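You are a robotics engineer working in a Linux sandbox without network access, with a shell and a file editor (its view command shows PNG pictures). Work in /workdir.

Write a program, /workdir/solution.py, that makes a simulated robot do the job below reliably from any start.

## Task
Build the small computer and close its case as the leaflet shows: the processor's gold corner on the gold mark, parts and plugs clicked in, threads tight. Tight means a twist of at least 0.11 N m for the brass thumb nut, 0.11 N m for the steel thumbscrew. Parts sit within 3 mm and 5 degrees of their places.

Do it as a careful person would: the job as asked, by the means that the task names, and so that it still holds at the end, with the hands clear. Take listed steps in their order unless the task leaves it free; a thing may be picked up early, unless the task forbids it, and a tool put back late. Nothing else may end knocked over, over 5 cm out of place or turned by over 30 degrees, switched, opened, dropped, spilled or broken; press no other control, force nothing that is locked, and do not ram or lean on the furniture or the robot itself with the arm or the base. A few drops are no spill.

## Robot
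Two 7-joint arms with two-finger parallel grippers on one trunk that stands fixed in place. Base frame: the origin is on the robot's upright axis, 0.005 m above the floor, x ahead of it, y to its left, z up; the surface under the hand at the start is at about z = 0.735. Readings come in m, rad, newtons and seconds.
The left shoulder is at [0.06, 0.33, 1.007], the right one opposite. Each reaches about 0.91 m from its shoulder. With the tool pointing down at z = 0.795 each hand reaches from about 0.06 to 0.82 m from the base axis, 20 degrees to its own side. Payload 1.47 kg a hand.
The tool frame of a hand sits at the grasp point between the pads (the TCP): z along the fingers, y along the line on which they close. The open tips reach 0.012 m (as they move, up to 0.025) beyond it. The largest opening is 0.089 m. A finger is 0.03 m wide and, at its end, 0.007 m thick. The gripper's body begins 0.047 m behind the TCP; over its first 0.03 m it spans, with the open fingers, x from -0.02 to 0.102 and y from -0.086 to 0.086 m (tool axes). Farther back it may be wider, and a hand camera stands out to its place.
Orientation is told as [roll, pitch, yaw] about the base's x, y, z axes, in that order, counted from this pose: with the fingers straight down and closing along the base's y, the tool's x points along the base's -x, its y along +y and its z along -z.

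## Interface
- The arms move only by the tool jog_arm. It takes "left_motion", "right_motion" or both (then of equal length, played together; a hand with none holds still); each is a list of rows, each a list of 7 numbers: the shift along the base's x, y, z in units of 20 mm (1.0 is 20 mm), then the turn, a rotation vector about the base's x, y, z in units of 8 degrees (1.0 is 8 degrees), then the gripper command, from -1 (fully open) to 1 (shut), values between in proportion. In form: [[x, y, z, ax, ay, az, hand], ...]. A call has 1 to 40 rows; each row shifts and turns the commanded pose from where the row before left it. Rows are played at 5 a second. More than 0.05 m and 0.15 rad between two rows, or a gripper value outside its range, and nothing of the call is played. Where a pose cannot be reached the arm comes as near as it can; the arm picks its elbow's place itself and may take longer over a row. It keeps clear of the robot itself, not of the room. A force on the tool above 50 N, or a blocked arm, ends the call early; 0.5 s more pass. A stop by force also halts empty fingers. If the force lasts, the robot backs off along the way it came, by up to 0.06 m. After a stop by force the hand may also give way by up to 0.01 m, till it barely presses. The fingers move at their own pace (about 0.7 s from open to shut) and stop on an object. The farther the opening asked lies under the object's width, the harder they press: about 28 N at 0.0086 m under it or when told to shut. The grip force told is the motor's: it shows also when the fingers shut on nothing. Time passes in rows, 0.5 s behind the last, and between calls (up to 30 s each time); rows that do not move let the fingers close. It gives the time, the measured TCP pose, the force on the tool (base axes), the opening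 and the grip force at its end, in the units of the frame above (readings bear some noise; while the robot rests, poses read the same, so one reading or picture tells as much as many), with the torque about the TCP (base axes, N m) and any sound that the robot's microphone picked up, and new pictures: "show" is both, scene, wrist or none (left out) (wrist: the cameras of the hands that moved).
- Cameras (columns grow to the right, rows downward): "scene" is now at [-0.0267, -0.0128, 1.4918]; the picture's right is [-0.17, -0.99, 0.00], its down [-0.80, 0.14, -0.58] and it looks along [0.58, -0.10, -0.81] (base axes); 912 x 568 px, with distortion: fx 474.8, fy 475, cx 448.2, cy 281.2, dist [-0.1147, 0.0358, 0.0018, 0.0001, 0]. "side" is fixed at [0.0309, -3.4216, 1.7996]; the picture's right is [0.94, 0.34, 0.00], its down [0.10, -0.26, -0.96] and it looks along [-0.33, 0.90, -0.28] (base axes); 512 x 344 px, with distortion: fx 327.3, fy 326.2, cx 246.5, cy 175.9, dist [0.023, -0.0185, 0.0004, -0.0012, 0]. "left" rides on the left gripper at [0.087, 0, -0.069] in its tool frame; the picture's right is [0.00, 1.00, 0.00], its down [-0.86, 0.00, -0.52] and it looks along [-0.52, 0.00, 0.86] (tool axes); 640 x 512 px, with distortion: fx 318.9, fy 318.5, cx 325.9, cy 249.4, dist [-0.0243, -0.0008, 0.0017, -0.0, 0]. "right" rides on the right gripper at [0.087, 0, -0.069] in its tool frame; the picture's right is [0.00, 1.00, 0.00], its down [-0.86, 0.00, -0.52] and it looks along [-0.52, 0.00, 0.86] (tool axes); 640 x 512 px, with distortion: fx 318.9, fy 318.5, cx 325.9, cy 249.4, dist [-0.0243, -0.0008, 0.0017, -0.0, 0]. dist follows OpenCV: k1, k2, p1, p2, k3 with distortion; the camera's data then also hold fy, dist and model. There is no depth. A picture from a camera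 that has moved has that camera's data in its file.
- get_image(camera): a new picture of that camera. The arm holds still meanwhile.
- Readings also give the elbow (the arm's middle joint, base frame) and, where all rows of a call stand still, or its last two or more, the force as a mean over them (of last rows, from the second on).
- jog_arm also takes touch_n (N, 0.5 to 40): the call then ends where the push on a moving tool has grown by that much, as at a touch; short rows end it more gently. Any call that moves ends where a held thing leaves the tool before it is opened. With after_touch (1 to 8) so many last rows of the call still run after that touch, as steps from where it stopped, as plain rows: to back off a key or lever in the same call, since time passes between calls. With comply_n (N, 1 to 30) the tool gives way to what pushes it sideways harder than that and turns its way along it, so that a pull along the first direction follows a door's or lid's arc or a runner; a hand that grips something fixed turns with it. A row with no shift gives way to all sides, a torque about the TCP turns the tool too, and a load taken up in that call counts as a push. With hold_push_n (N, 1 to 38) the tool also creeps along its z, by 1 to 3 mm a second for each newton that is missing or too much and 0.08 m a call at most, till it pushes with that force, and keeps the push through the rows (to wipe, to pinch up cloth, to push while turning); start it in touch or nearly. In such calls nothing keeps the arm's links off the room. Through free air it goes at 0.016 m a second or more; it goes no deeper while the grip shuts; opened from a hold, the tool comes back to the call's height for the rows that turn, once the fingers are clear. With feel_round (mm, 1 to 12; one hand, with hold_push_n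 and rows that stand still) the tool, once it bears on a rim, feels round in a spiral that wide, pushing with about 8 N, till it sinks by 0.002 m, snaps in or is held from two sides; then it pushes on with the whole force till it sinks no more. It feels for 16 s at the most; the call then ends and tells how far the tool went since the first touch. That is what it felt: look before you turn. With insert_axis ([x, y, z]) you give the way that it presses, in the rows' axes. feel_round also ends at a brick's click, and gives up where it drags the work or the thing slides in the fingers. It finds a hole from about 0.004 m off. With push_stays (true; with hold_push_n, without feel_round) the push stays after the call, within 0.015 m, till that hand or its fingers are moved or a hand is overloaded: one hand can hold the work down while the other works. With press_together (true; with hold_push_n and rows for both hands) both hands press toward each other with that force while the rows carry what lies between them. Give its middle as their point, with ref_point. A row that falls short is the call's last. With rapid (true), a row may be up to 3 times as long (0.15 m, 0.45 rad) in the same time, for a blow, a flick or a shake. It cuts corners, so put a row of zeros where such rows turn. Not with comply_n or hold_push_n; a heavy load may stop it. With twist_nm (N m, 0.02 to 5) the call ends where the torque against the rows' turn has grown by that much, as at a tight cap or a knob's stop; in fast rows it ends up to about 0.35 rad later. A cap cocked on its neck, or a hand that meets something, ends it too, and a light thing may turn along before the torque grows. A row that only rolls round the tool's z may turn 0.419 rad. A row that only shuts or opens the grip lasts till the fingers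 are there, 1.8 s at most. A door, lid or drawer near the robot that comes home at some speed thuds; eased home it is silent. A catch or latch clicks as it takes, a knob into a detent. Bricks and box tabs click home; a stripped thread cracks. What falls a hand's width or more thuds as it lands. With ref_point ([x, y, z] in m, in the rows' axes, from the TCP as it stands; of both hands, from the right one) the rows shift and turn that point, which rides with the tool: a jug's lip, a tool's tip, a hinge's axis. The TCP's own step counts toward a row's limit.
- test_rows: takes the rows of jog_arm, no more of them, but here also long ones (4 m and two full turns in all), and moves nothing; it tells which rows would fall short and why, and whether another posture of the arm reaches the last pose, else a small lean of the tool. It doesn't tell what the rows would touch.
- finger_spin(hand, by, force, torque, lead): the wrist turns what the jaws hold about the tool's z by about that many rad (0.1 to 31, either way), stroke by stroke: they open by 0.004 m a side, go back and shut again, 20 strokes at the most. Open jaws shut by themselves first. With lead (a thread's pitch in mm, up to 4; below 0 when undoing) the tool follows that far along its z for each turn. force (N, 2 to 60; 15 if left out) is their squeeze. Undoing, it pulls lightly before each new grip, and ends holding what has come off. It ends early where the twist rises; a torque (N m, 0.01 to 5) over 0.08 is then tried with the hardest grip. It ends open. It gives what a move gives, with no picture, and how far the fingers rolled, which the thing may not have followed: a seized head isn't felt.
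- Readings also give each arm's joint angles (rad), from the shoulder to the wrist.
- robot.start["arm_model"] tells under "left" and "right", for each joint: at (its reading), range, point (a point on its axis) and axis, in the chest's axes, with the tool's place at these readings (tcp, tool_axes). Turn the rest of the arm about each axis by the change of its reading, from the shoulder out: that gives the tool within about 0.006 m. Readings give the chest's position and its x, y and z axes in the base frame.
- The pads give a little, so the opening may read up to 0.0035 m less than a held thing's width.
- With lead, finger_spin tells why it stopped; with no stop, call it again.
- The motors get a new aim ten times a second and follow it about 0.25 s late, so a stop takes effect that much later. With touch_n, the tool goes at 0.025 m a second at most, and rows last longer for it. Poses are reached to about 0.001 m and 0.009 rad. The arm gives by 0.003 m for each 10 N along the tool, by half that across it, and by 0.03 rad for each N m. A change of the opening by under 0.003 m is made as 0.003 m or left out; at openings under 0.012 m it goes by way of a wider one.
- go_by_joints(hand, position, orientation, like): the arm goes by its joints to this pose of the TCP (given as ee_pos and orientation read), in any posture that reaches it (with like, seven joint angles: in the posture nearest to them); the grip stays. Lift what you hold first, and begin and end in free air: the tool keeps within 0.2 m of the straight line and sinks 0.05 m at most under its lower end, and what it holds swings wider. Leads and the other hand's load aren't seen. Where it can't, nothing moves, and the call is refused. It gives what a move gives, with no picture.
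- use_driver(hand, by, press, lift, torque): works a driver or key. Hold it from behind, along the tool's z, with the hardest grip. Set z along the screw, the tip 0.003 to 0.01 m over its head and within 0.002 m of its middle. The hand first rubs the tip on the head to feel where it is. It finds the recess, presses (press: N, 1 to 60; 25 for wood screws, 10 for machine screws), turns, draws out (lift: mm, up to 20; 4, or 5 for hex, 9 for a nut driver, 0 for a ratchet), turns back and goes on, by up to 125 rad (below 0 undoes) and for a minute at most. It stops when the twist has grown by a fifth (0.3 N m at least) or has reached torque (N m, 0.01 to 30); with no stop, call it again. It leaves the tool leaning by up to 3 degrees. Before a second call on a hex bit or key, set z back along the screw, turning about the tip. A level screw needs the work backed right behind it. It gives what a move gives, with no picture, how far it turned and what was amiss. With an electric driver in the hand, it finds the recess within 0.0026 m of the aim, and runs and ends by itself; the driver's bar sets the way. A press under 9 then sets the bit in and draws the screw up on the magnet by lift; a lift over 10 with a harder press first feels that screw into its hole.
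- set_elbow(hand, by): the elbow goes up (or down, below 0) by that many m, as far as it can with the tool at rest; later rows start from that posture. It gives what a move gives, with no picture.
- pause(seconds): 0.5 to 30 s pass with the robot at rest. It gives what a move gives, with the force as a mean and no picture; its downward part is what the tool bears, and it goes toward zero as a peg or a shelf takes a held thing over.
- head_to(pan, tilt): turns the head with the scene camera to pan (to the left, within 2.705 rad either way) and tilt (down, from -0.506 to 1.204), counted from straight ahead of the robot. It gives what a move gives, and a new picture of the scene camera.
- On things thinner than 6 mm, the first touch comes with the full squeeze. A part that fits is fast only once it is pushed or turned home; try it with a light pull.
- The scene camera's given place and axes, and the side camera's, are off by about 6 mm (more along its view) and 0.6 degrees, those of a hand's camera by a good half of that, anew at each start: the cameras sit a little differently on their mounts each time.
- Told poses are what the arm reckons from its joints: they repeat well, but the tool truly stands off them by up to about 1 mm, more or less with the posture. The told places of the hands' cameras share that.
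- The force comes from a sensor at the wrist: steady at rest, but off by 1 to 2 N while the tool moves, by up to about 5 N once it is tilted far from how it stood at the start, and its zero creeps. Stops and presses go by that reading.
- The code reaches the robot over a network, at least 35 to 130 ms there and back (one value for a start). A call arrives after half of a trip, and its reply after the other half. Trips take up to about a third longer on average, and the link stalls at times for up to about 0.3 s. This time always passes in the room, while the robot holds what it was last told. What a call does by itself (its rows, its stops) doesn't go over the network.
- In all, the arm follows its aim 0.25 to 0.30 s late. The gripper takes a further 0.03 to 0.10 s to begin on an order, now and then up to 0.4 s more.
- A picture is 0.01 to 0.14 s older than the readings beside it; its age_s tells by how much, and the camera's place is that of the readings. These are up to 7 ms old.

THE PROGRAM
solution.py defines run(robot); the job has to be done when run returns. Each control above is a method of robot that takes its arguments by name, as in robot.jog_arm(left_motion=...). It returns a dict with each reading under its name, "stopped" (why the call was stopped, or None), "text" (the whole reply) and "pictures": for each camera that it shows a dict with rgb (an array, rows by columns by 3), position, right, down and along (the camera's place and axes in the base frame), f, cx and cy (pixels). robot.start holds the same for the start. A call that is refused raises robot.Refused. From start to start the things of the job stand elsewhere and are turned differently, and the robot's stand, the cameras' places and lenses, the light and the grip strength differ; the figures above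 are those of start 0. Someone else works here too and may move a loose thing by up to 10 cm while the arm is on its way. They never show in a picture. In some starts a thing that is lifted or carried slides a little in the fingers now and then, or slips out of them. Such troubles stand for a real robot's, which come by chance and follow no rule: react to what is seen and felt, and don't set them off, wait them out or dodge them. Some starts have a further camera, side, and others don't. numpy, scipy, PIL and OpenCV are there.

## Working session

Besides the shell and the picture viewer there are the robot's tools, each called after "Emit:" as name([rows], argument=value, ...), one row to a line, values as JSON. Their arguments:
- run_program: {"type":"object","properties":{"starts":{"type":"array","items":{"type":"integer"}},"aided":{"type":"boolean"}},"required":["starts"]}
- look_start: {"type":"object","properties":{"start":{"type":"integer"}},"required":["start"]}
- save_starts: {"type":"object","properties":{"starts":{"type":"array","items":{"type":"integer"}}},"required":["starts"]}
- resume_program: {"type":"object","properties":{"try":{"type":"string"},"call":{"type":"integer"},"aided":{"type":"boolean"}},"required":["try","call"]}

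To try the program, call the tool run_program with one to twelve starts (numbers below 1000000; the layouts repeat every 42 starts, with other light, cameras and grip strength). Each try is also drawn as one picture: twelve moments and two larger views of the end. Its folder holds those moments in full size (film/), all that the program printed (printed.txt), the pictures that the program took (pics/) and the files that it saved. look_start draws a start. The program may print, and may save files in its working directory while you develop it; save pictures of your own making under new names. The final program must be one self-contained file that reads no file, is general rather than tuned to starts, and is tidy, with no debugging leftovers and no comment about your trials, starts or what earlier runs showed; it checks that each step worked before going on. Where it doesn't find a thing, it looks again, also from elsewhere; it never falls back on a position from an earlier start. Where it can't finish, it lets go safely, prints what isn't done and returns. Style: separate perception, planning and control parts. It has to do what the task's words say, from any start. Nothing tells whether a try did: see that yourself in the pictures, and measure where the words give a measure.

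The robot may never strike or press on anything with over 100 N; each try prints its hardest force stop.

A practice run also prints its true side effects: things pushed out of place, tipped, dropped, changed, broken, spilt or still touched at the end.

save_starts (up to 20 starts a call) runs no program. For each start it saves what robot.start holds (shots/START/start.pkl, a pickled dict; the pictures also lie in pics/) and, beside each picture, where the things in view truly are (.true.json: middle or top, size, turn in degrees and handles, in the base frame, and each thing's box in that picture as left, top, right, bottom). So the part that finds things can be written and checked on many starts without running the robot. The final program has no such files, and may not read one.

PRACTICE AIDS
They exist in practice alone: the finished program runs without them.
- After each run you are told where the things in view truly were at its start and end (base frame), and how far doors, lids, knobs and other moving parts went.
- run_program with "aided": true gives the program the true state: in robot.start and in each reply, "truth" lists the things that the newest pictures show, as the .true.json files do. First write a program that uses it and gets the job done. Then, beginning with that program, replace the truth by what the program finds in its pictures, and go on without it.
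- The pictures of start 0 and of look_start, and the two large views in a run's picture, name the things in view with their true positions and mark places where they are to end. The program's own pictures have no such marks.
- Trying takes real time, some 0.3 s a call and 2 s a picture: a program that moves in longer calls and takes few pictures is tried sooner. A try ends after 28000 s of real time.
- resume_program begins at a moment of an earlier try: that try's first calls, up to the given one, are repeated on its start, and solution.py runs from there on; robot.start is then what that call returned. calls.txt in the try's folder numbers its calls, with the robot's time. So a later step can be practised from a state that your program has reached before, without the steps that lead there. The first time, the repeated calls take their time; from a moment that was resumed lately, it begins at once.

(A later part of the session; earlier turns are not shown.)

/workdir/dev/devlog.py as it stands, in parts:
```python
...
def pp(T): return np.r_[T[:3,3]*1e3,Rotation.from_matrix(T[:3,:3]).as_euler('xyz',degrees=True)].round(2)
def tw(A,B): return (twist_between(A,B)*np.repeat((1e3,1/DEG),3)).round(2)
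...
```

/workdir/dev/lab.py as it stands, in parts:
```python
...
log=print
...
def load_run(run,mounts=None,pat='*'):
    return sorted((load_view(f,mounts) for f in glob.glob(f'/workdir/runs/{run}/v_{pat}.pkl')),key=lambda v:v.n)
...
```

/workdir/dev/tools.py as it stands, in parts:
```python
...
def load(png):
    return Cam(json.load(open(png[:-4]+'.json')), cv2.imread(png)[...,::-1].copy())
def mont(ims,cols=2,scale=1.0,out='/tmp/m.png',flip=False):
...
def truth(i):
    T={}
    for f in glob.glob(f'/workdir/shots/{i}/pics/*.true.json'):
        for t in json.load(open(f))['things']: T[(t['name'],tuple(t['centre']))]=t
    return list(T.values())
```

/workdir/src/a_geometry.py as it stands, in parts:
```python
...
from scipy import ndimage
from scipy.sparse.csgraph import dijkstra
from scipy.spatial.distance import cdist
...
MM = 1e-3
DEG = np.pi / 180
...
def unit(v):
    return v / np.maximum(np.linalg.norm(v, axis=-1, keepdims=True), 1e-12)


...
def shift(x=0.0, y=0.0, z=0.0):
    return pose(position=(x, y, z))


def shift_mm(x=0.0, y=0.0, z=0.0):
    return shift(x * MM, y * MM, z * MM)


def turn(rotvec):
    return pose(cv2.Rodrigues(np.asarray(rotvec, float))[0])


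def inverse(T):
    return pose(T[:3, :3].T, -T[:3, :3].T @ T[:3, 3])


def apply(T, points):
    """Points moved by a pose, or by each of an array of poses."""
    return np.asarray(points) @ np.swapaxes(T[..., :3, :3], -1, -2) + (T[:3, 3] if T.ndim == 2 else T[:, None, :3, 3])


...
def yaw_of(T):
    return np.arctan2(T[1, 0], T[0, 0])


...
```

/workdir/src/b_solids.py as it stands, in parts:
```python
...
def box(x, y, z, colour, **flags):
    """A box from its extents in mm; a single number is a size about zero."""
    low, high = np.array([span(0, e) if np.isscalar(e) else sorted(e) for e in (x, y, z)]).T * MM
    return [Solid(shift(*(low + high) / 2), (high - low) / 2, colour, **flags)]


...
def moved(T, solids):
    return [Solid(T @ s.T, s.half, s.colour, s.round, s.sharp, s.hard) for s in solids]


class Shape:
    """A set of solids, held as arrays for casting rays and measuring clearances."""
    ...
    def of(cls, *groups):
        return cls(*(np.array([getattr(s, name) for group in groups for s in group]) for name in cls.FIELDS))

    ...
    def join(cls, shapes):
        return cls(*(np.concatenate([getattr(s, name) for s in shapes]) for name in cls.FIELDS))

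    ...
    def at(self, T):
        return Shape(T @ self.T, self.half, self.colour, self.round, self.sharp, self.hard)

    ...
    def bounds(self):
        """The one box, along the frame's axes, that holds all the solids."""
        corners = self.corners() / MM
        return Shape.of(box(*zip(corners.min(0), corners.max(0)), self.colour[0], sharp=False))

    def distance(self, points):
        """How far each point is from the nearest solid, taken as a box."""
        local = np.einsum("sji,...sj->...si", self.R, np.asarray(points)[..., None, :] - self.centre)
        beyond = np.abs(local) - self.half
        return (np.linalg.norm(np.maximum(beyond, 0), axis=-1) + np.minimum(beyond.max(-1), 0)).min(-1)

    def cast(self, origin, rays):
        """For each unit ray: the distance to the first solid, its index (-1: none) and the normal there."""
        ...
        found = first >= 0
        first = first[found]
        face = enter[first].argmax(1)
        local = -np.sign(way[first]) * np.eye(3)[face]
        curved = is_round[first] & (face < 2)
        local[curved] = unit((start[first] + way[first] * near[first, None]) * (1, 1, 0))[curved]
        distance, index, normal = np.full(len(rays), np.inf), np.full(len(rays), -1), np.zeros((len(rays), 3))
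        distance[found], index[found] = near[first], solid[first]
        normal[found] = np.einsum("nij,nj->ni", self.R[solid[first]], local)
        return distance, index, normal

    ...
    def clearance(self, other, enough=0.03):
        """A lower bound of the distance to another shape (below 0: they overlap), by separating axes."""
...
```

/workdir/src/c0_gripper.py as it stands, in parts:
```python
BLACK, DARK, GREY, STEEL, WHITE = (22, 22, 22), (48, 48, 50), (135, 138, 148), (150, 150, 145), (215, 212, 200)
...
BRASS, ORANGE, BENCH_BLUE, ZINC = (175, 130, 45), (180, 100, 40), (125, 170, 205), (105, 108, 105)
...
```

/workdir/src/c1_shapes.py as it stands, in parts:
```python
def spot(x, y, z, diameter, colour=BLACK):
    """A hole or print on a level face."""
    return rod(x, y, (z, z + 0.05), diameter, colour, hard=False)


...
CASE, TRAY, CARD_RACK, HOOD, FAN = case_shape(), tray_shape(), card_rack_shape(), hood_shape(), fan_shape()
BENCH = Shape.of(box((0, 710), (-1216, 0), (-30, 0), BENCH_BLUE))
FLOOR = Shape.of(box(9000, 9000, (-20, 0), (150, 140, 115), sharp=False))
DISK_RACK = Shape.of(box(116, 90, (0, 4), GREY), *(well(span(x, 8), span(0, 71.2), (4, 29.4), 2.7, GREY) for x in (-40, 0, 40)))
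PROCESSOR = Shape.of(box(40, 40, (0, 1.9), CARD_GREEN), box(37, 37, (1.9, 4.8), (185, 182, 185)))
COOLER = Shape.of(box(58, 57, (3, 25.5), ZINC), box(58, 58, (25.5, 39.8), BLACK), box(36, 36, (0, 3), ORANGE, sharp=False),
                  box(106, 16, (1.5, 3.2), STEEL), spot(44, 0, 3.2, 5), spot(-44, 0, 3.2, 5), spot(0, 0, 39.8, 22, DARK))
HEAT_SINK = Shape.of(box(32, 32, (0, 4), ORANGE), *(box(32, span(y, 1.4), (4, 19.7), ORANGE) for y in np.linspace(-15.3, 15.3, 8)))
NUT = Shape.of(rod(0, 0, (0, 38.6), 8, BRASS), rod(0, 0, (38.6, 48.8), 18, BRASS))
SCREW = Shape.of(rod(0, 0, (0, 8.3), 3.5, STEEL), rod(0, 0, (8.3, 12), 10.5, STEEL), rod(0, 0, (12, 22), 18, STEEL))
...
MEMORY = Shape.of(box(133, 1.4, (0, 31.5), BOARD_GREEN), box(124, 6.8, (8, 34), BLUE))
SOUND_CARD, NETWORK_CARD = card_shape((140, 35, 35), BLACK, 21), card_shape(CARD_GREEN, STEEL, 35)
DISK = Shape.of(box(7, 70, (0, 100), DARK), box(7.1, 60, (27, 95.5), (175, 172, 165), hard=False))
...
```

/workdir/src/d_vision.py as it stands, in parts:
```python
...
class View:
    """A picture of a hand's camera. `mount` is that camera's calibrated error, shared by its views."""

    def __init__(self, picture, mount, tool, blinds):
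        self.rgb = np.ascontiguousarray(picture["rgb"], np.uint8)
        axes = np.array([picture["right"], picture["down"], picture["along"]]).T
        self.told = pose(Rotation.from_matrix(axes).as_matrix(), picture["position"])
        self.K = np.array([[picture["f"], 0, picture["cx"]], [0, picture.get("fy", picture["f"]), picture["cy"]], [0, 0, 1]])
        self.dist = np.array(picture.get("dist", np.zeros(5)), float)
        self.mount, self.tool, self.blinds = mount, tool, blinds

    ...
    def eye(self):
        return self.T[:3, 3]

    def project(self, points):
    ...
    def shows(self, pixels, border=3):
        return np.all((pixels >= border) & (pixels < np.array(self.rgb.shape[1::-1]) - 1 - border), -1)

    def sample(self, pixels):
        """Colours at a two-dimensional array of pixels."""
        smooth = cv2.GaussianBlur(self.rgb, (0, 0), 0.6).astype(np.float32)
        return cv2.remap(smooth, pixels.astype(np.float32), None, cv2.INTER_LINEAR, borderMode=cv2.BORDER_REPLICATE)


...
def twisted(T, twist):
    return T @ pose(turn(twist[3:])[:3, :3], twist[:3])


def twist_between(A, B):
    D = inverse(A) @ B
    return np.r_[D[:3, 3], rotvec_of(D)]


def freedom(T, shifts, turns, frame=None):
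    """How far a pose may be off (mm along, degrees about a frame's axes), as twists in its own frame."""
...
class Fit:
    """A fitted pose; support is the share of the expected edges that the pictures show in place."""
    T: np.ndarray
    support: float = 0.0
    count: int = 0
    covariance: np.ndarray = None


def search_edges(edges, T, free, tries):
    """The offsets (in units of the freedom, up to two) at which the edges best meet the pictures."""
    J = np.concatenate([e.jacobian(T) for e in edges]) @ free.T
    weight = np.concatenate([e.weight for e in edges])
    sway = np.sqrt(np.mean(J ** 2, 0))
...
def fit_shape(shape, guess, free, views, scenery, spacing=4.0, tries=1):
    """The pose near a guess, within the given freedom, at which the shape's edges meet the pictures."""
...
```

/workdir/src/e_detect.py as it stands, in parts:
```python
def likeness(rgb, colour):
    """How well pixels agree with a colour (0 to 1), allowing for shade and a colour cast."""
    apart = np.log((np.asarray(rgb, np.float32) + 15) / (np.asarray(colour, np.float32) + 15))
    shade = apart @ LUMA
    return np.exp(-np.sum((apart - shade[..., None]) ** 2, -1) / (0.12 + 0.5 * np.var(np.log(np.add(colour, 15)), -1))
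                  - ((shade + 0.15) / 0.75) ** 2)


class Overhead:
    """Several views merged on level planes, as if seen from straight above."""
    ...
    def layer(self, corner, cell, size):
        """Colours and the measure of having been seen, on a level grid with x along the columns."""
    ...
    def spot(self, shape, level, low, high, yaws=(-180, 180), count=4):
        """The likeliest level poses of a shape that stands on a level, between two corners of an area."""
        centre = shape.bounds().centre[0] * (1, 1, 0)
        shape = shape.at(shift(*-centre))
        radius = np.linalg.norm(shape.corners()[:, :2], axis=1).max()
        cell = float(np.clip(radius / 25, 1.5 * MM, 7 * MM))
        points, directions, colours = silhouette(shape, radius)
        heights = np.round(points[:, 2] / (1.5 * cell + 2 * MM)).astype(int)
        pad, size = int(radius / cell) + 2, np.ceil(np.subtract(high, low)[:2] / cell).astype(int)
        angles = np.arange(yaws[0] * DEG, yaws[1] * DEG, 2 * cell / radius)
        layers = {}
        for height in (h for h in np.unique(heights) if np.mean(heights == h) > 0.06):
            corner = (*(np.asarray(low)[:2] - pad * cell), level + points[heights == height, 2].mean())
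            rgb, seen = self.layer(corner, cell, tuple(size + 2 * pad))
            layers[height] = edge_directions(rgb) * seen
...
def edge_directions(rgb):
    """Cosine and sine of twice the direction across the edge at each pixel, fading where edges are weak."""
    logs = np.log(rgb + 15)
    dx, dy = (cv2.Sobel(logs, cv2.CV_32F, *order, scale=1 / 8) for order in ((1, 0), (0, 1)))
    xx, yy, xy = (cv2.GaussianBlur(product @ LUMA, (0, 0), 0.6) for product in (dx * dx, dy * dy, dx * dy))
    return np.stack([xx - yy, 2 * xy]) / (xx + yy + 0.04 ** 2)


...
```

View /tmp/m.png

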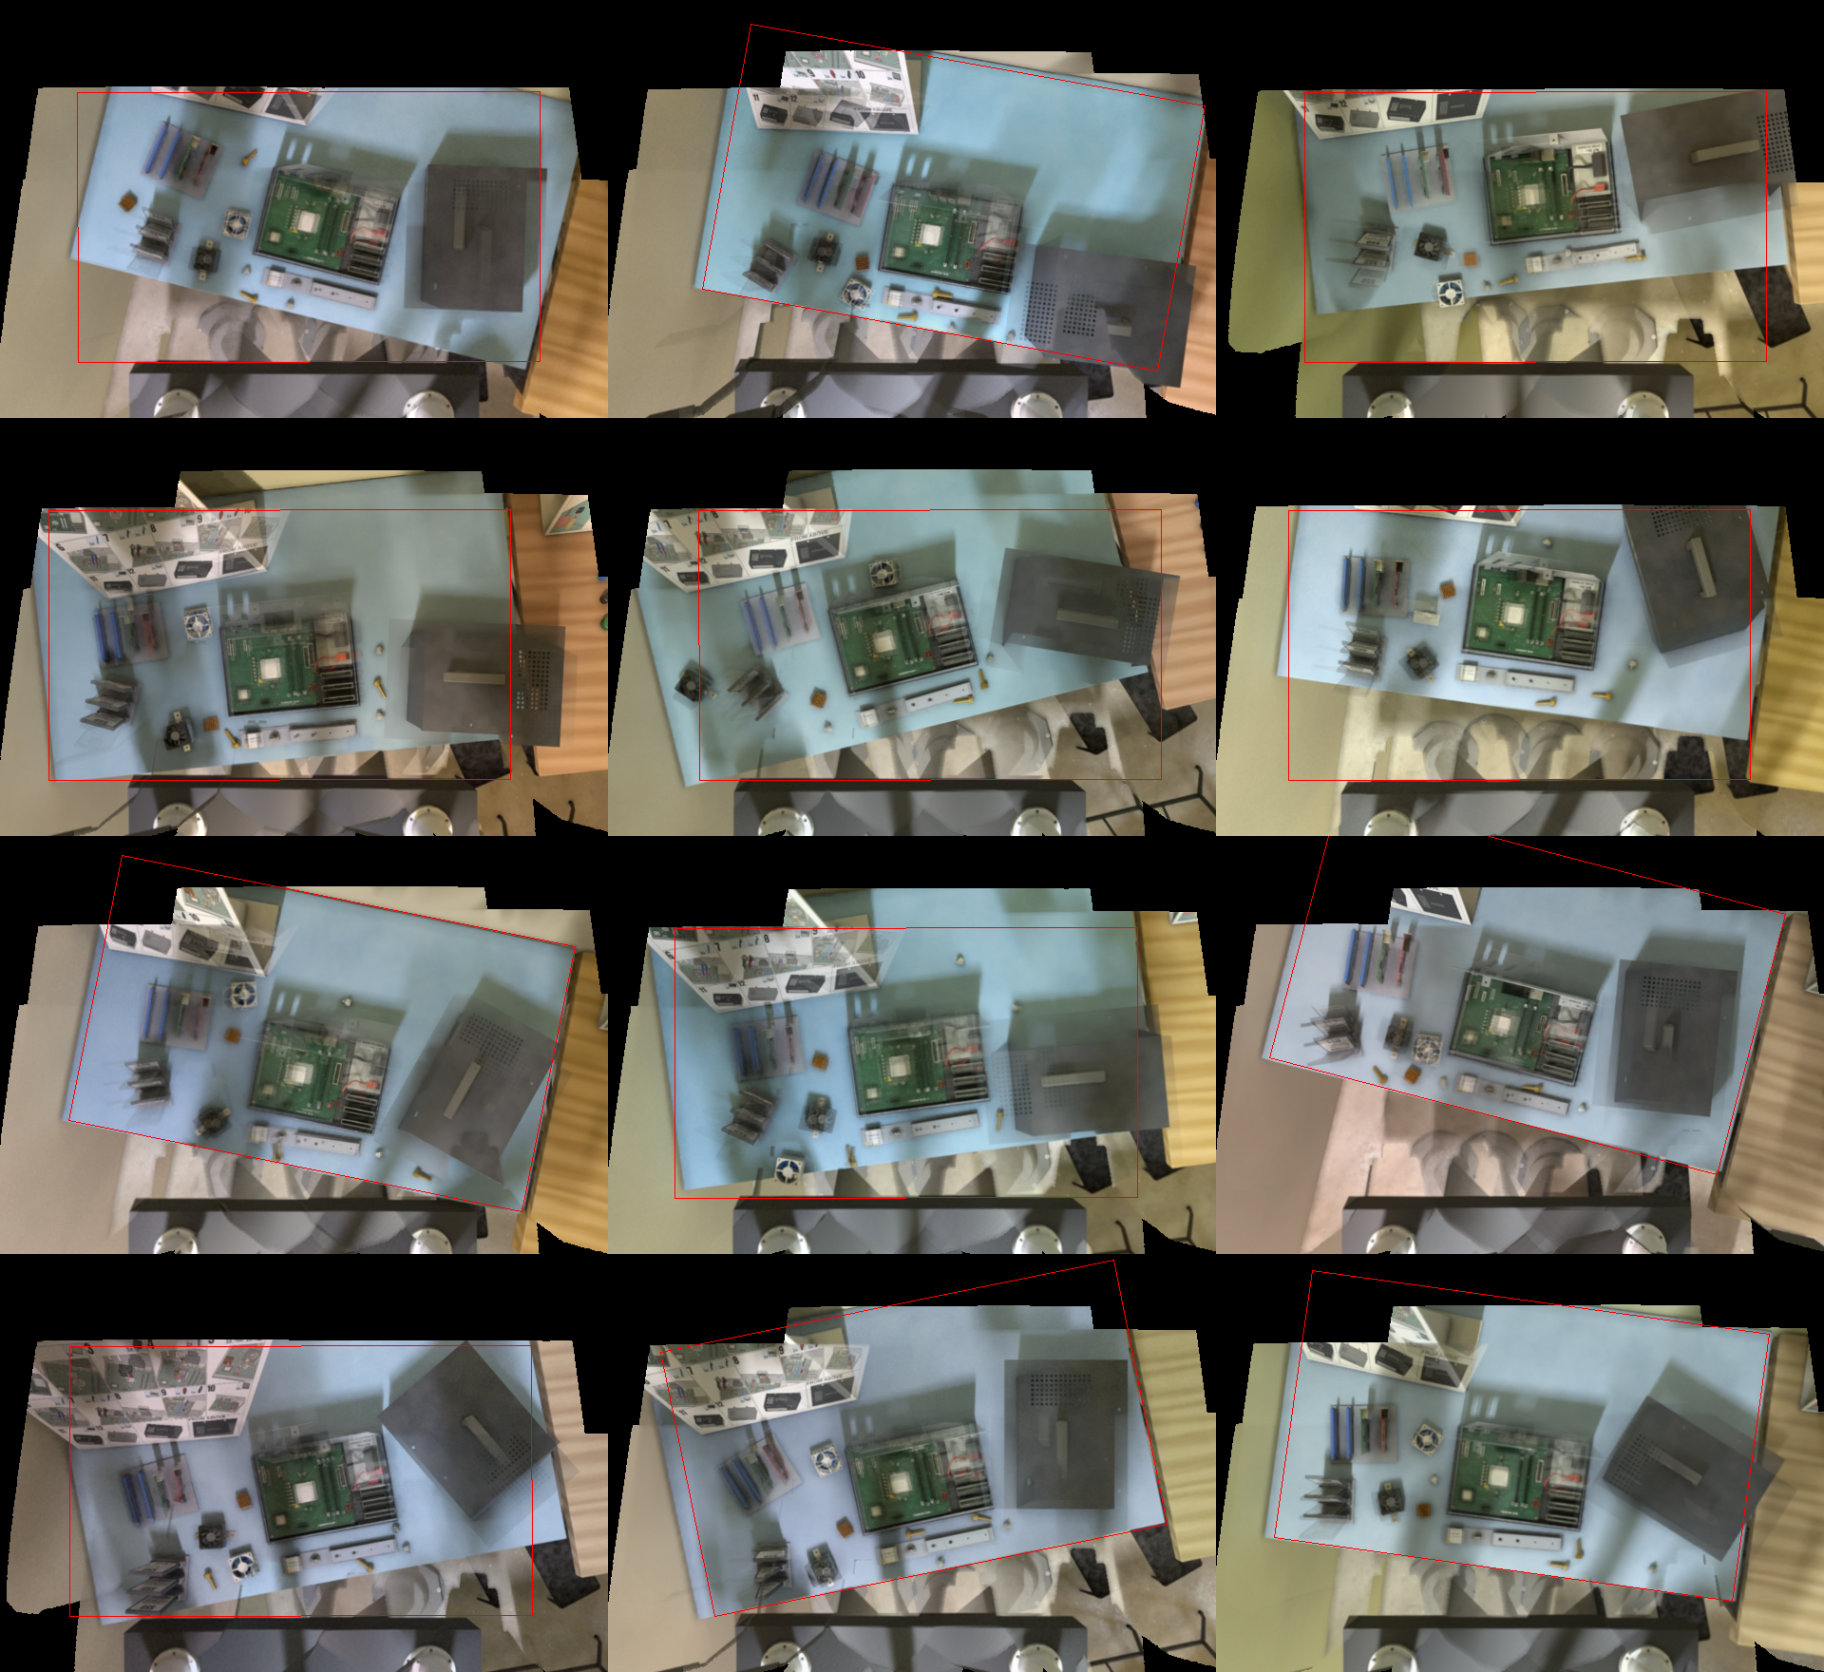

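```bash
cd /workdir && python3 - <<'E'
s=open('src/c1_shapes.py').read()
s=s.replace("BENCH = Shape.of(box((0, 710), (-1216, 0), (-30, 0), BENCH_BLUE))","""BENCH = Shape.of(box((0, 710), (-1238, 0), (-30, 0), BENCH_BLUE))
WALLS = Shape.of(box(4000, (22, 500), (-700, 1500), WHITE), box((720, 1200), 4000, (-700, 1500), WHITE))
TRUNK = Shape.of(box((-100, 200), 940, (700, 745), DARK), box((-160, 0), 150, (700, 1560), DARK))
LEAFLET = Shape.of(moved(turn(Y * 22 * DEG), box((0, 2), 420, (0, 297), WHITE)))""")
open('src/c1_shapes.py','w').write(s)
s=open('src/d_vision.py').read()
s=s.replace('''    covariance: np.ndarray = None
''','''    covariance: np.ndarray = None
    colour: float = 0.0

    @property
    def merit(self):
        return self.support * (0.3 + self.colour)
''')
s=s.replace('''        self.rgb = np.ascontiguousarray(picture["rgb"], np.uint8)''','''        self.rgb = np.ascontiguousarray(picture["rgb"], np.uint8)''')
s=s.replace('''        smooth = cv2.GaussianBlur(self.rgb, (0, 0), 0.6).astype(np.float32)
        return cv2.remap(smooth, pixels.astype(np.float32), None, cv2.INTER_LINEAR, borderMode=cv2.BORDER_REPLICATE)''','''        low, high = np.maximum(pixels.min((0, 1)) - 3, 0).astype(int), (pixels.max((0, 1)) + 4).astype(int)
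        smooth = cv2.GaussianBlur(self.rgb[low[1]:high[1], low[0]:high[0]].astype(np.float32), (0, 0), 0.6)
        return cv2.remap(smooth, (pixels - low).astype(np.float32), None, cv2.INTER_LINEAR, borderMode=cv2.BORDER_REPLICATE)''')
open('src/d_vision.py','w').write(s)
E
cat > src/c2_parts.py <<'E'
def resting(shape, *tilts):
    """Poses in which a shape lies on a level, tipped about its x and then y by pairs of degrees."""
    poses = [turn(Y * about_y * DEG) @ turn(X * about_x * DEG) for about_x, about_y in tilts]
    return [shift(z=-shape.at(T).corners()[:, 2].min()) @ T for T in poses]


@dataclass(eq=False)
class Thing:
    name: str
    shape: Shape
    rests: list = field(default_factory=lambda: [np.eye(4)])
    T: np.ndarray = None

    @property
    def placed(self):
        return self.shape.at(self.T)

    @property
    def middle(self):
        return self.shape.bounds().centre[0]
E
cat > src/f_scene.py <<'E'
def colour_agreement(placed, views, scenery):
    """How well the pictures show a placed shape's colours where it should be in sight."""
    random = np.random.default_rng(0)
    volume = np.prod(placed.half + MM, 1)
    solids = random.choice(len(placed), 80, p=volume / volume.sum())
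    points = placed.centre[solids] + np.einsum("nij,nj->ni", placed.R[solids], placed.half[solids] * random.uniform(-0.8, 0.8, (80, 3)))
    agreement = [np.zeros(1)]
    for view in views:
        index, pixels = Shape.join([placed, scenery, view.blinds]).cast(view.eye, unit(points - view.eye))[1], view.project(points)
        seen = view.shows(pixels) & (index >= 0) & (index < len(placed))
        if seen.any():
            agreement.append(likeness(view.sample(pixels[None, seen])[0], placed.colour[index[seen]]))
    return np.concatenate(agreement).mean()


def clearest_views(views, placed, scenery, count=4):
    """The views that show the most of a placed shape."""
    corners = placed.bounds().corners()
    points = 0.6 * corners + 0.4 * corners.mean(0)

    def worth(view):
        depth = np.linalg.norm(points - view.eye, axis=1)
        free = Shape.join([scenery, view.blinds]).cast(view.eye, unit(points - view.eye))[0] > depth - 0.01
        return np.mean(free * view.shows(view.project(points)) / depth)

    ranked = sorted(((worth(view), i) for i, view in enumerate(views)), reverse=True)
    return [views[i] for value, i in ranked[:count] if value > 0]


class Scene:
    """Where the things are, as far as the pictures have shown."""

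    def __init__(self, parts):
        self.case, self.bench, self.leaflet, self.tray = (Thing(*named) for named in (
            ("case", CASE), ("bench", BENCH), ("leaflet", LEAFLET), ("tray", TRAY)))
        self.card_rack, self.disk_rack = Thing("card holder", CARD_RACK), Thing("disk holder", DISK_RACK)
        self.parts = parts
        self.things = [self.case, self.bench, self.leaflet, self.tray, self.card_rack, self.disk_rack, *parts]

    @property
    def level(self):
        return self.case.T[2, 3]

    def scenery(self, *without):
        return Shape.join([FLOOR] + [thing.placed for thing in self.things if thing.T is not None and thing not in without])

    def calibrate(self, views):
        """Fits the case in each view, then solves for its pose and for the errors of the cameras' mounts."""
        mounts = list({id(view.mount): view.mount for view in views}.values())
        ground = FLOOR.at(shift(z=self.level))
        ground.colour = BENCH.colour
        for shifts, turns, tries in (((7, 7, 8), (0.3, 0.3, 2), 2), (1.5, 0.2, 1)):
            fits = [fit_shape(CASE, self.case.T, freedom(self.case.T, shifts, turns), [view], ground, 5, tries) for view in views]
            usable = [(view, fit) for view, fit in zip(views, fits) if fit.count > 300 and fit.support > 0.4]
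            arm_error = np.diag(np.repeat((0.35 * MM, 0.04 * DEG), 3) ** 2)
            weights = [np.linalg.cholesky(np.linalg.inv(9 * fit.covariance + arm_error)).T for _, fit in usable]

            def residuals(unknown):
                case, errors = twisted(self.case.T, unknown[:6]), unknown[6:].reshape(-1, 6)
                mount_of = {id(mount): twisted(np.eye(4), error) for mount, error in zip(mounts, errors)}
                apart = [weight @ twist_between(case, view.told @ mount_of[id(view.mount)] @ inverse(view.T) @ fit.T)
                         for (view, fit), weight in zip(usable, weights)]
                return np.concatenate([*apart, case[2, :2] / (0.03 * DEG), (errors / np.repeat((8 * MM, 0.5 * DEG), 3)).ravel()])

            solution = least_squares(residuals, np.zeros(6 + 6 * len(mounts)), loss="soft_l1", x_scale=MM)
            log("calibrate", len(usable), np.array([f.support for f in fits]), [f.count for f in fits], "rms", np.sqrt(np.mean(solution.fun ** 2)).round(2), solution.x * 1e3)  #DEV
            self.case.T = twisted(self.case.T, solution.x[:6])
            for mount, error in zip(mounts, solution.x[6:].reshape(-1, 6)):
                mount[:] = twisted(np.eye(4), error)
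        return all(sum(view.mount is mount for view, _ in usable) >= 4 for mount in mounts)

    def fit(self, thing, guess, free, views, tries=1, spacing=3.0):
        scenery = self.scenery(thing)
        views = clearest_views(views, thing.shape.at(guess), scenery)
        fit = fit_shape(thing.shape, guess, free, views, scenery, spacing, tries)
        fit.colour = colour_agreement(thing.shape.at(fit.T), views, scenery)
        return fit

    def search(self, thing, views, overhead, low, high, yaws=(-180, 180), count=3):
        """The best fit of a thing that lies on the bench between two corners."""
        scenery, fits = self.scenery(thing, self.bench), []
        size = thing.shape.bounds().radius[0]
        for rest in thing.rests:
            poses, cell = overhead.spot(thing.shape.at(rest), self.level, low, high, yaws, count)
            for T in (T @ rest for T in poses):
                middle = apply(T, thing.middle)
                if scenery.distance(middle) > 0:
                    lean = 5 if size < 0.03 else 0
                    free = freedom(T, (cell / MM, cell / MM, 0.5 + lean / 4), (lean, lean, cell / size / DEG), shift(*middle))
                    fits.append(self.fit(thing, T, free, views, spacing=2 + 30 * size))
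        fits = sorted((fit for fit in fits if thing.shape.at(fit.T).clearance(scenery) > -0.004), key=lambda fit: -fit.merit)
        log("search", thing.name, *("(%.2f s%.2f c%.2f n%d %s)" % (f.merit, f.support, f.colour, f.count, (apply(f.T, thing.middle)[:2] * 1e3).round()) for f in fits[:3]))  #DEV
        return fits[0] if fits else Fit(None)
E
sed -i 's/^from scipy.sparse.csgraph/from scipy.optimize import least_squares\nfrom scipy.sparse.csgraph/' src/a_geometry.py
cat > /tmp/t2.py <<'E'
exec(open('/workdir/dev/lab.py').read())
cv2.setNumThreads(1)
RUNS={int(r.split('start')[1]):os.path.basename(r) for r in sorted(glob.glob('runs/00[68]_*'))}
for i in map(int,sys.argv[1:]):
    M={'left':np.eye(4),'right':np.eye(4)}; V=load_run(RUNS[i],M); tr=pickle.load(open(f'runs/{RUNS[i]}/truth.pkl','rb'))
    S=Scene([]); t=time.time()
    S.case.T=Overhead([v for v in V if v.tag=='survey'],[]).spot(CASE,0.739,(0.35,-0.3),(0.8,0.3),(-30,30),1)[0][0]
    S.calibrate(V); print(i,tw(tr['C'],S.case.T),time.time()-t)
    pickle.dump((M,S.case.T),open(f'runs/{RUNS[i]}/cal.pkl','wb'))
E
export OMP_NUM_THREADS=1 OPENBLAS_NUM_THREADS=1; python3 /tmp/t2.py 0 1 7
```

```text
calibrate 19 [0.62 0.64 0.62 0.54 0.63 0.62 0.6  0.57 0.53 0.55 0.58 0.61 0.65 0.55 0.58 0.57 0.58 0.53 0.59 0.55] [1240, 622, 1225, 1347, 680, 979, 1538, 1873, 1859, 1738, 1715, 1602, 1928, 1883, 1863, 1853, 246, 753, 441, 775] rms 0.7 [-0.73 -5.22 -4.82  0.01 -0.14 15.68  1.09  0.78 -5.45 -0.35  0.24 -3.28 -2.2   0.06 -6.7  -3.61 -3.18 -2.16]
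calibrate 19 [0.6  0.59 0.63 0.52 0.67 0.66 0.66 0.63 0.56 0.6  0.67 0.68 0.68 0.56 0.65 0.64 0.57 0.56 0.68 0.51] [1285, 657, 1356, 1449, 736, 1081, 1673, 1975, 1980, 1881, 1856, 1708, 2060, 2009, 1982, 2023, 258, 830, 486, 830] rms 0.67 [-0.05  0.    0.14  0.02  0.14  0.19  1.21  0.61 -5.46 -0.86  0.01 -3.64 -2.14  0.17 -6.75 -3.52 -3.36 -2.31]
0 [-0.34 -0.42 -0.69  0.   -0.    0.32] 6.541428565979004
calibrate 17 [0.73 0.7  0.71 0.7  0.72 0.68 0.74 0.68 0.68 0.61 0.68 0.73 0.69 0.7  0.59 0.68 0.69] [1368, 1034, 1243, 623, 1466, 561, 853, 1699, 1973, 2013, 1873, 1898, 1728, 2101, 2067, 1978, 2046] rms 1.03 [-7.69 -4.36  2.13  0.46  0.19 19.58 -0.6   1.39  4.91  0.87  3.2  -4.94  4.47  4.98 -2.13 -0.63 -0.92  0.21]
calibrate 17 [0.73 0.7  0.71 0.69 0.72 0.68 0.73 0.7  0.68 0.62 0.68 0.73 0.69 0.7  0.59 0.68 0.69] [1372, 1034, 1250, 598, 1469, 561, 855, 1595, 1956, 1998, 1828, 1913, 1720, 2096, 2067, 1971, 2043] rms 1.02 [ 0.   -0.    0.    0.03 -0.01 -0.02 -0.63  1.4   4.9   0.89  3.27 -4.9   4.46  4.98 -2.13 -0.63 -0.88  0.24]
1 [-0.9  -0.69  0.13  0.03  0.01  0.38] 6.272026538848877
calibrate 17 [0.59 0.55 0.58 0.57 0.64 0.62 0.67 0.65 0.61 0.59 0.62 0.66 0.58 0.6  0.53 0.56 0.58] [1365, 555, 1062, 817, 1473, 900, 1058, 1735, 1978, 1981, 1929, 1885, 1723, 2101, 1993, 1971, 2040] rms 1.0 [ -4.24  -0.58   7.77   0.22   0.17 -18.01  -0.62  -0.51   4.55  -4.88   1.39  -0.69   3.75   1.13  11.14  -5.9    2.7    3.63]
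calibrate 17 [0.59 0.55 0.57 0.57 0.64 0.62 0.67 0.67 0.61 0.59 0.62 0.66 0.58 0.6  0.53 0.56 0.58] [1363, 554, 1060, 848, 1479, 903, 1057, 1688, 1973, 1986, 1932, 1904, 1716, 2099, 1997, 1973, 2042] rms 0.94 [-0.   -0.   -0.01  0.   -0.01 -0.08 -0.64 -0.6   4.55 -5.13  1.41 -0.63  3.7   1.05 11.15 -6.08  2.84  3.68]
7 [ 4.45  0.97 -0.24  0.01  0.01 -1.51] 6.156472206115723
```

```bash
cd /workdir && export OMP_NUM_THREADS=1 OPENBLAS_NUM_THREADS=1; python3 -c "
import pickle,numpy as np; print((np.array(pickle.load(open('runs/005_start0/ba0.pkl','rb'))['H'])*1e3).round(2))"
(python3 /tmp/t2.py 2 3 4 5 6 > /tmp/a.txt & python3 /tmp/t2.py 8 9 10 11 > /tmp/b.txt; wait); cat /tmp/a.txt /tmp/b.txt | grep -v ^calib | cut -c1-60 | tr '\n' ' '; echo; cat /tmp/a.txt /tmp/b.txt | grep -o "rms [0-9.]*" | tr '\n' ' '
cat > /tmp/t3.py <<'E'
exec(open('/workdir/dev/lab.py').read())
cv2.setNumThreads(1)
RUNS={int(r.split('start')[1]):os.path.basename(r) for r in sorted(glob.glob('runs/00[68]_*'))}
for i in map(int,sys.argv[1:]):
    M,C=pickle.load(open(f'runs/{RUNS[i]}/cal.pkl','rb')); V=load_run(RUNS[i],M); print('== start',i)
    P=[Thing('hood',HOOD),Thing('cooler',COOLER),Thing('fan',FAN,resting(FAN,(0,-90),(0,90),(0,0))),Thing('sink',HEAT_SINK)]+[Thing('nut',NUT,resting(NUT,(0,82.7))) for k in (0,1)]+[Thing('screw',SCREW,resting(SCREW,(0,90),(0,59))) for k in (0,1)]
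    S=Scene(P); S.case.T=C; t=time.time()
    O=Overhead(V,[TRUNK,S.case.placed]); yaw=yaw_of(C)/DEG; c=C[:3,3]
    def near(x,y,r): p=apply(C,(x,y,0)); return p-r,p+r
    S.bench.T=C@shift(-0.25,0.62); b=S.search(S.bench,V,O,*near(0.11,0,0.15),(yaw-8,yaw+8),1) if 0 else None
    T=O.spot(BENCH,S.level,*near(0.11,0,0.15),(yaw-8,yaw+8),1)[0][0]; f=fit_shape(BENCH,T,freedom(T,(8,8,0),(0,0,1),C),V,Shape.join([S.scenery(S.bench),TRUNK]),8); S.bench.T=f.T; print('bench',f.support,f.count,pp(inverse(C)@f.T))
    S.tray.shape=Shape.join([TRAY,PROCESSOR.at(shift_mm(z=16))])
    S.card_rack.shape=Shape.join([CARD_RACK,MEMORY.at(shift_mm(0,63,4.5)),MEMORY.at(shift_mm(0,25,4.5)),NETWORK_CARD.at(shift_mm(0,-14,4.5)),SOUND_CARD.at(shift_mm(0,-60,4.5))])
    S.disk_rack.shape=Shape.join([DISK_RACK]+[DISK.at(shift_mm(x,0,5)) for x in(-40,0,40)])
    for th,area,ys in ((P[0],near(0,-0.4,0.35),180),(S.tray,near(-0.165,0,0.1),10),(S.card_rack,near(0.1,0.35,0.25),60),(S.disk_rack,near(0,0.35,0.3),90)):
        th.T=S.search(th,V,O,*area,(yaw-ys,yaw+ys),2).T; print('  rel',pp(inverse(C)@th.T)[[0,1,2,5]])
    O=Overhead(V,[TRUNK,S.case.placed,P[0].placed,S.card_rack.placed[1:],S.disk_rack.placed[1:]])
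    for th in P[1:]: th.T=S.search(th,V,O,(0.2,-0.65),(0.95,0.7),count=4).T
    print('time',time.time()-t)
    pickle.dump({k:(th.name,th.T) for k,th in enumerate(S.things)},open(f'runs/{RUNS[i]}/found.pkl','wb'))
E
python3 /tmp/t3.py 0 10
```

```text
[[-2.35  0.22 -6.94 -3.34 -3.36 -2.12]
 [ 1.28  1.24 -5.45 -0.02 -0.12 -2.83]]
2 [ 7.83  2.06 -1.06  0.    0.01 -2.85] 5.526779413223267 3 [ 1.36 -0.61 -0.17 -0.    0.   -0.01] 5.838040351867676 4 [ 4.48  0.86  0.24  0.01  0.02 -1.8 ] 6.259998083114624 5 [ 2.46  0.87  0.39  0.02  0.01 -0.83] 5.648413896560669 6 [ 9.29  3.75 -0.44  0.01  0.   -3.18] 6.1301045417785645 8 [ 1.65  0.67 -1.56  0.01  0.02  0.01] 5.630331516265869 9 [-0.86 -0.74 -0.01  0.01 -0.    0.38] 5.333019733428955 10 [ 1.25  0.05 -1.16  0.01  0.01  0.05] 6.196368217468262 11 [ 7.44  2.16  0.4  -0.01  0.   -2.81] 5.710662603378296 
rms 0.74 rms 0.73 rms 1.1 rms 1.23 rms 0.79 rms 0.77 rms 0.77 rms 0.74 rms 0.75 rms 0.7 rms 1.91 rms 1.89 rms 0.62 rms 0.62 rms 1.25 rms 1.24 rms 0.95 rms 0.95 == start 0
bench 0.46659059988921436 1950 [-241.    636.33   -0.02   -0.      0.     -0.08]
search hoodTraceback (most recent call last):
  File "/tmp/t3.py", line 16, in <module>
    th.T=S.search(th,V,O,*area,(yaw-ys,yaw+ys),2).T; print('  rel',pp(inverse(C)@th.T)[[0,1,2,5]])
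                                                                      ~~~~~~~~~~^~~~~
ValueError: matmul: Input operand 1 does not have enough dimensions (has 0, gufunc core with signature (n?,k),(k,m?)->(n?,m?) requires 1)
```

```bash
cd /workdir && export OMP_NUM_THREADS=1 OPENBLAS_NUM_THREADS=1; cat > /tmp/t4.py <<'E'
exec(open('/workdir/dev/lab.py').read())
RUNS={int(r.split('start')[1]):os.path.basename(r) for r in sorted(glob.glob('runs/00[68]_*'))}
for i in range(12):
    M,C=pickle.load(open(f'runs/{RUNS[i]}/cal.pkl','rb')); V=load_run(RUNS[i],M); tr=pickle.load(open(f'runs/{RUNS[i]}/truth.pkl','rb'))['truth']['black case hood'][0]
    T=C@shift(-0.241,0.63); f=fit_shape(BENCH,T,freedom(T,(25,25,0),(0,0,0.5),C),V[:7],Shape.join([FLOOR,CASE.at(C),TRUNK]),8)
    O=Overhead(V,[TRUNK,CASE.at(C)]); p=apply(C,(0,-0.4,0)); P,_=O.spot(HOOD,C[2,3],p-.35,p+.35,count=2)
    print(i,'bench %.2f'%f.support,pp(inverse(C)@f.T)[[0,1,5]],'hood',tr['centre'][:2],tr['yaw'],pp(P[0])[[0,1,5]],np.array(O.scores))
E
python3 /tmp/t4.py
```

```text
0 bench 0.65 [-242.4   635.89   -0.02] hood [0.526, -0.434] 178.0 [ 533.2  -385.98   38.34] [0.24 0.24]
1 bench 0.49 [-241.23  646.16   -0.07] hood [0.362, -0.483] -97.0 [ 421.71 -431.72   11.52] [0.18 0.18]
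2 bench 0.55 [-242.61  644.93   -0.01] hood [0.713, -0.467] 101.0 [ 697.98 -357.8    26.84] [0.16 0.15]
3 bench 0.52 [-240.55  645.07   -0.11] hood [0.459, -0.449] 87.0 [ 593.98 -349.68  126.44] [0.15 0.15]
4 bench 0.72 [-241.8   644.72   -0.04] hood [0.637, -0.426] 81.0 [ 625.2  -500.73  168.57] [0.21 0.19]
5 bench 0.62 [-242.44  635.85   -0.04] hood [0.728, -0.437] -164.0 [ 692.69 -464.39 -153.19] [0.2  0.19]
6 bench 0.53 [-241.59  635.94   -0.04] hood [0.479, -0.437] 151.0 [ 476.43 -425.     15.35] [0.19 0.19]
7 bench 0.63 [-241.61  645.7    -0.06] hood [0.507, -0.434] -84.0 [ 447.09 -495.29   57.49] [0.18 0.18]
8 bench 0.57 [-243.23  634.99    0.05] hood [0.606, -0.389] 175.0 [ 605.32 -460.89 -130.2 ] [0.24 0.23]
9 bench 0.59 [-242.21  615.94   -0.01] hood [0.65, -0.421] 40.0 [ 643.78 -475.09 -111.05] [0.23 0.23]
10 bench 0.62 [-241.42  645.49   -0.08] hood [0.651, -0.392] 180.0 [ 660.56 -324.56   46.  ] [0.21 0.21]
11 bench 0.59 [-241.85  645.98   -0.02] hood [0.567, -0.422] -122.0 [ 558.66 -480.93 -130.2 ] [0.23 0.21]
```

```bash
cd /workdir && export OMP_NUM_THREADS=1 OPENBLAS_NUM_THREADS=1; sed -i 's/(-1238, 0)/(-1247, 0)/' src/c1_shapes.py; sed -i 's/silhouette(shape, radius)$/silhouette(shape[shape.radius > 1.2 * cell], radius)/' src/e_detect.py; sed -i 's/shift(-0.241,0.63)/shift(-0.241,0.645)/' /tmp/t4.py; python3 /tmp/t4.py; python3 /tmp/t3.py 0 10
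```

```text
0 bench 0.73 [-242.37  645.17   -0.03] hood [0.526, -0.434] 178.0 [ 526.2  -434.98  -91.9 ] [0.73 0.53]
1 bench 0.58 [-241.37  646.23   -0.05] hood [0.362, -0.483] -97.0 [ 358.71 -487.72  172.4 ] [0.36 0.33]
2 bench 0.63 [-242.65  644.96   -0.01] hood [0.713, -0.467] 101.0 [ 711.98 -462.8  -168.51] [0.44 0.43]
3 bench 0.60 [-240.58  645.05   -0.1 ] hood [0.459, -0.449] 87.0 [ 460.98 -454.68  176.23] [0.46 0.36]
4 bench 0.75 [-241.84  644.76   -0.04] hood [0.637, -0.426] 81.0 [ 639.2  -423.73   -7.63] [0.66 0.5 ]
5 bench 0.70 [-242.45  644.72   -0.04] hood [0.728, -0.437] -164.0 [ 727.69 -436.39  -72.75] [0.56 0.55]
6 bench 0.63 [-241.47  645.2    -0.05] hood [0.479, -0.437] 151.0 [ 476.43 -432.   -118.71] [0.56 0.48]
7 bench 0.66 [-241.56  645.65   -0.06] hood [0.507, -0.434] -84.0 [ 510.09 -432.29 -176.17] [0.53 0.43]
8 bench 0.61 [-242.94  644.59    0.03] hood [0.606, -0.389] 175.0 [ 605.32 -390.89   84.3 ] [0.76 0.62]
9 bench 0.65 [-242.04  644.96   -0.03] hood [0.65, -0.421] 40.0 [ 650.78 -419.09  130.27] [0.69 0.56]
10 bench 0.67 [-241.52  645.04   -0.08] hood [0.651, -0.392] 180.0 [ 653.56 -394.56  -91.9 ] [0.68 0.53]
11 bench 0.66 [-241.76  645.81   -0.03] hood [0.567, -0.422] -122.0 [ 565.66 -424.93  -30.61] [0.71 0.51]
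== start 0
bench 0.5289055576744339 1957 [-240.93  645.31   -0.02   -0.      0.     -0.09]
search hood (0.43 s0.38 c0.82 n5004 [ 526. -434.]) (0.09 s0.08 c0.81 n5573 [ 574. -436.])
  rel [  64.55 -369.05    0.07  -78.14]
search tray (0.61 s0.55 c0.80 n1212 [386. -41.]) (0.06 s0.07 c0.64 n986 [317. -91.])
  rel [-164.71  101.55    0.42    0.1 ]
search card holder (0.38 s0.53 c0.41 n847 [727. 324.]) (0.04 s0.07 c0.24 n1140 [687. 180.])
  rel [ 81.24 417.88  -0.9   -8.83]
search disk holder (0.49 s0.58 c0.54 n1415 [514. 386.]) (0.08 s0.11 c0.37 n420 [715. 329.])
  rel [-141.16  424.79   -0.54   -4.27]
search cooler (0.71 s0.71 c0.70 n617 [463. 261.]) (0.16 s0.18 c0.59 n505 [886. 162.]) (0.10 s0.11 c0.55 n522 [850.  42.])
search fan (0.59 s0.86 c0.39 n1493 [555. 182.]) (0.51 s0.82 c0.32 n1270 [555. 182.]) (0.12 s0.23 c0.23 n1466 [549. 154.])
search sink (0.43 s0.55 c0.48 n692 [612. 467.]) (0.06 s0.19 c0.04 n694 [890. 107.]) (0.06 s0.19 c0.01 n906 [ 409. -103.])
search nut (0.14 s0.17 c0.49 n75 [ 302. -645.]) (0.12 s0.15 c0.48 n84 [ 271. -638.]) (0.12 s0.16 c0.44 n86 [ 238. -629.])
search nut (0.12 s0.15 c0.48 n84 [ 271. -638.]) (0.12 s0.16 c0.44 n86 [ 238. -629.]) (0.08 s0.12 c0.41 n82 [ 205. -622.])
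search screw (0.34 s0.32 c0.78 n120 [898. 311.]) (0.24 s0.25 c0.64 n205 [354.  40.]) (0.21 s0.23 c0.61 n120 [840.   6.])
search screw (0.24 s0.25 c0.64 n205 [354.  40.]) (0.21 s0.23 c0.61 n120 [840.   6.]) (0.20 s0.18 c0.78 n123 [902. 334.])
time 21.6366286277771
== start 10
bench 0.47778642612339306 1500 [-241.21  644.69   -0.15   -0.01   -0.01   -0.05]
search hood (0.48 s0.43 c0.81 n4212 [ 652. -393.]) (0.22 s0.20 c0.81 n3968 [ 697. -393.])
  rel [  16.49 -380.33   -0.17 -102.12]
search tray (0.49 s0.49 c0.72 n1123 [384. -65.]) (0.11 s0.12 c0.64 n958 [345. -86.])
  rel [-176.25  118.51    1.6     0.01]
search card holder (0.25 s0.39 c0.35 n1286 [568. 396.]) (0.03 s0.04 c0.29 n985 [335. 500.])
  rel [ 98.6  411.21   0.51  18.93]
search disk holder (0.42 s0.55 c0.46 n1129 [327. 357.])
  rel [-143.97  420.77   -0.34   -9.18]
search cooler (0.47 s0.57 c0.54 n677 [322. 228.]) (0.05 s0.09 c0.31 n471 [ 300. -470.]) (0.05 s0.09 c0.30 n536 [ 351. -447.])
search fan (0.61 s0.68 c0.60 n1238 [602. 221.]) (0.53 s0.64 c0.54 n1054 [602. 222.]) (0.15 s0.22 c0.37 n1062 [628. 232.])
search sink (0.43 s0.56 c0.46 n1209 [421. 171.]) (0.17 s0.33 c0.21 n1123 [440. 176.]) (0.11 s0.32 c0.06 n539 [706. 528.])
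search nut (0.08 s0.23 c0.02 n153 [766. 354.])
search nut
search screw (0.31 s0.31 c0.68 n196 [341. -81.]) (0.27 s0.23 c0.85 n117 [697. 484.]) (0.19 s0.19 c0.72 n184 [700. 417.])
search screw (0.27 s0.23 c0.85 n117 [697. 484.]) (0.19 s0.19 c0.72 n184 [700. 417.]) (0.12 s0.12 c0.72 n192 [894. 183.])
time 19.481603145599365
```

```bash
cd /workdir && export OMP_NUM_THREADS=1 OPENBLAS_NUM_THREADS=1; cat > /tmp/t4.py <<'E'
exec(open('/workdir/dev/lab.py').read())
RUNS={int(r.split('start')[1]):os.path.basename(r) for r in sorted(glob.glob('runs/00[68]_*'))}
ims=[]
for i,pts in ((0,[(733,145),(354,40),(430,160)]),(10,[(412,-13),(452,-184),(341,-81)]),(7,[(690,-271),(394,-229)])):
    M,C=pickle.load(open(f'runs/{RUNS[i]}/cal.pkl','rb')); V=load_run(RUNS[i],M)
    O=Overhead(V,[TRUNK,CASE.at(C)])
    for p in pts:
        p=np.r_[np.array(p)*MM,C[2,3]+0.008]
        rgb,seen=O.layer(p-(.045,.045,0),.0015,(60,60)); E=edge_directions(rgb)
        ims+=[rgb[...,::-1].astype(np.uint8),(np.hypot(*E)*255).astype(np.uint8),(likeness(rgb,BRASS)*255).astype(np.uint8),(likeness(rgb,STEEL)*255).astype(np.uint8)]
        for v in clearest_views(V,SCREW.at(shift(*p)),CASE.at(C),2):
            u=v.project(p); ims.append(cv2.getRectSubPix(v.rgb[...,::-1].copy(),(60,60),tuple(u)))
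mont(ims,12,2.5)
E
python3 /tmp/t4.py
```

```text
(no output)
```

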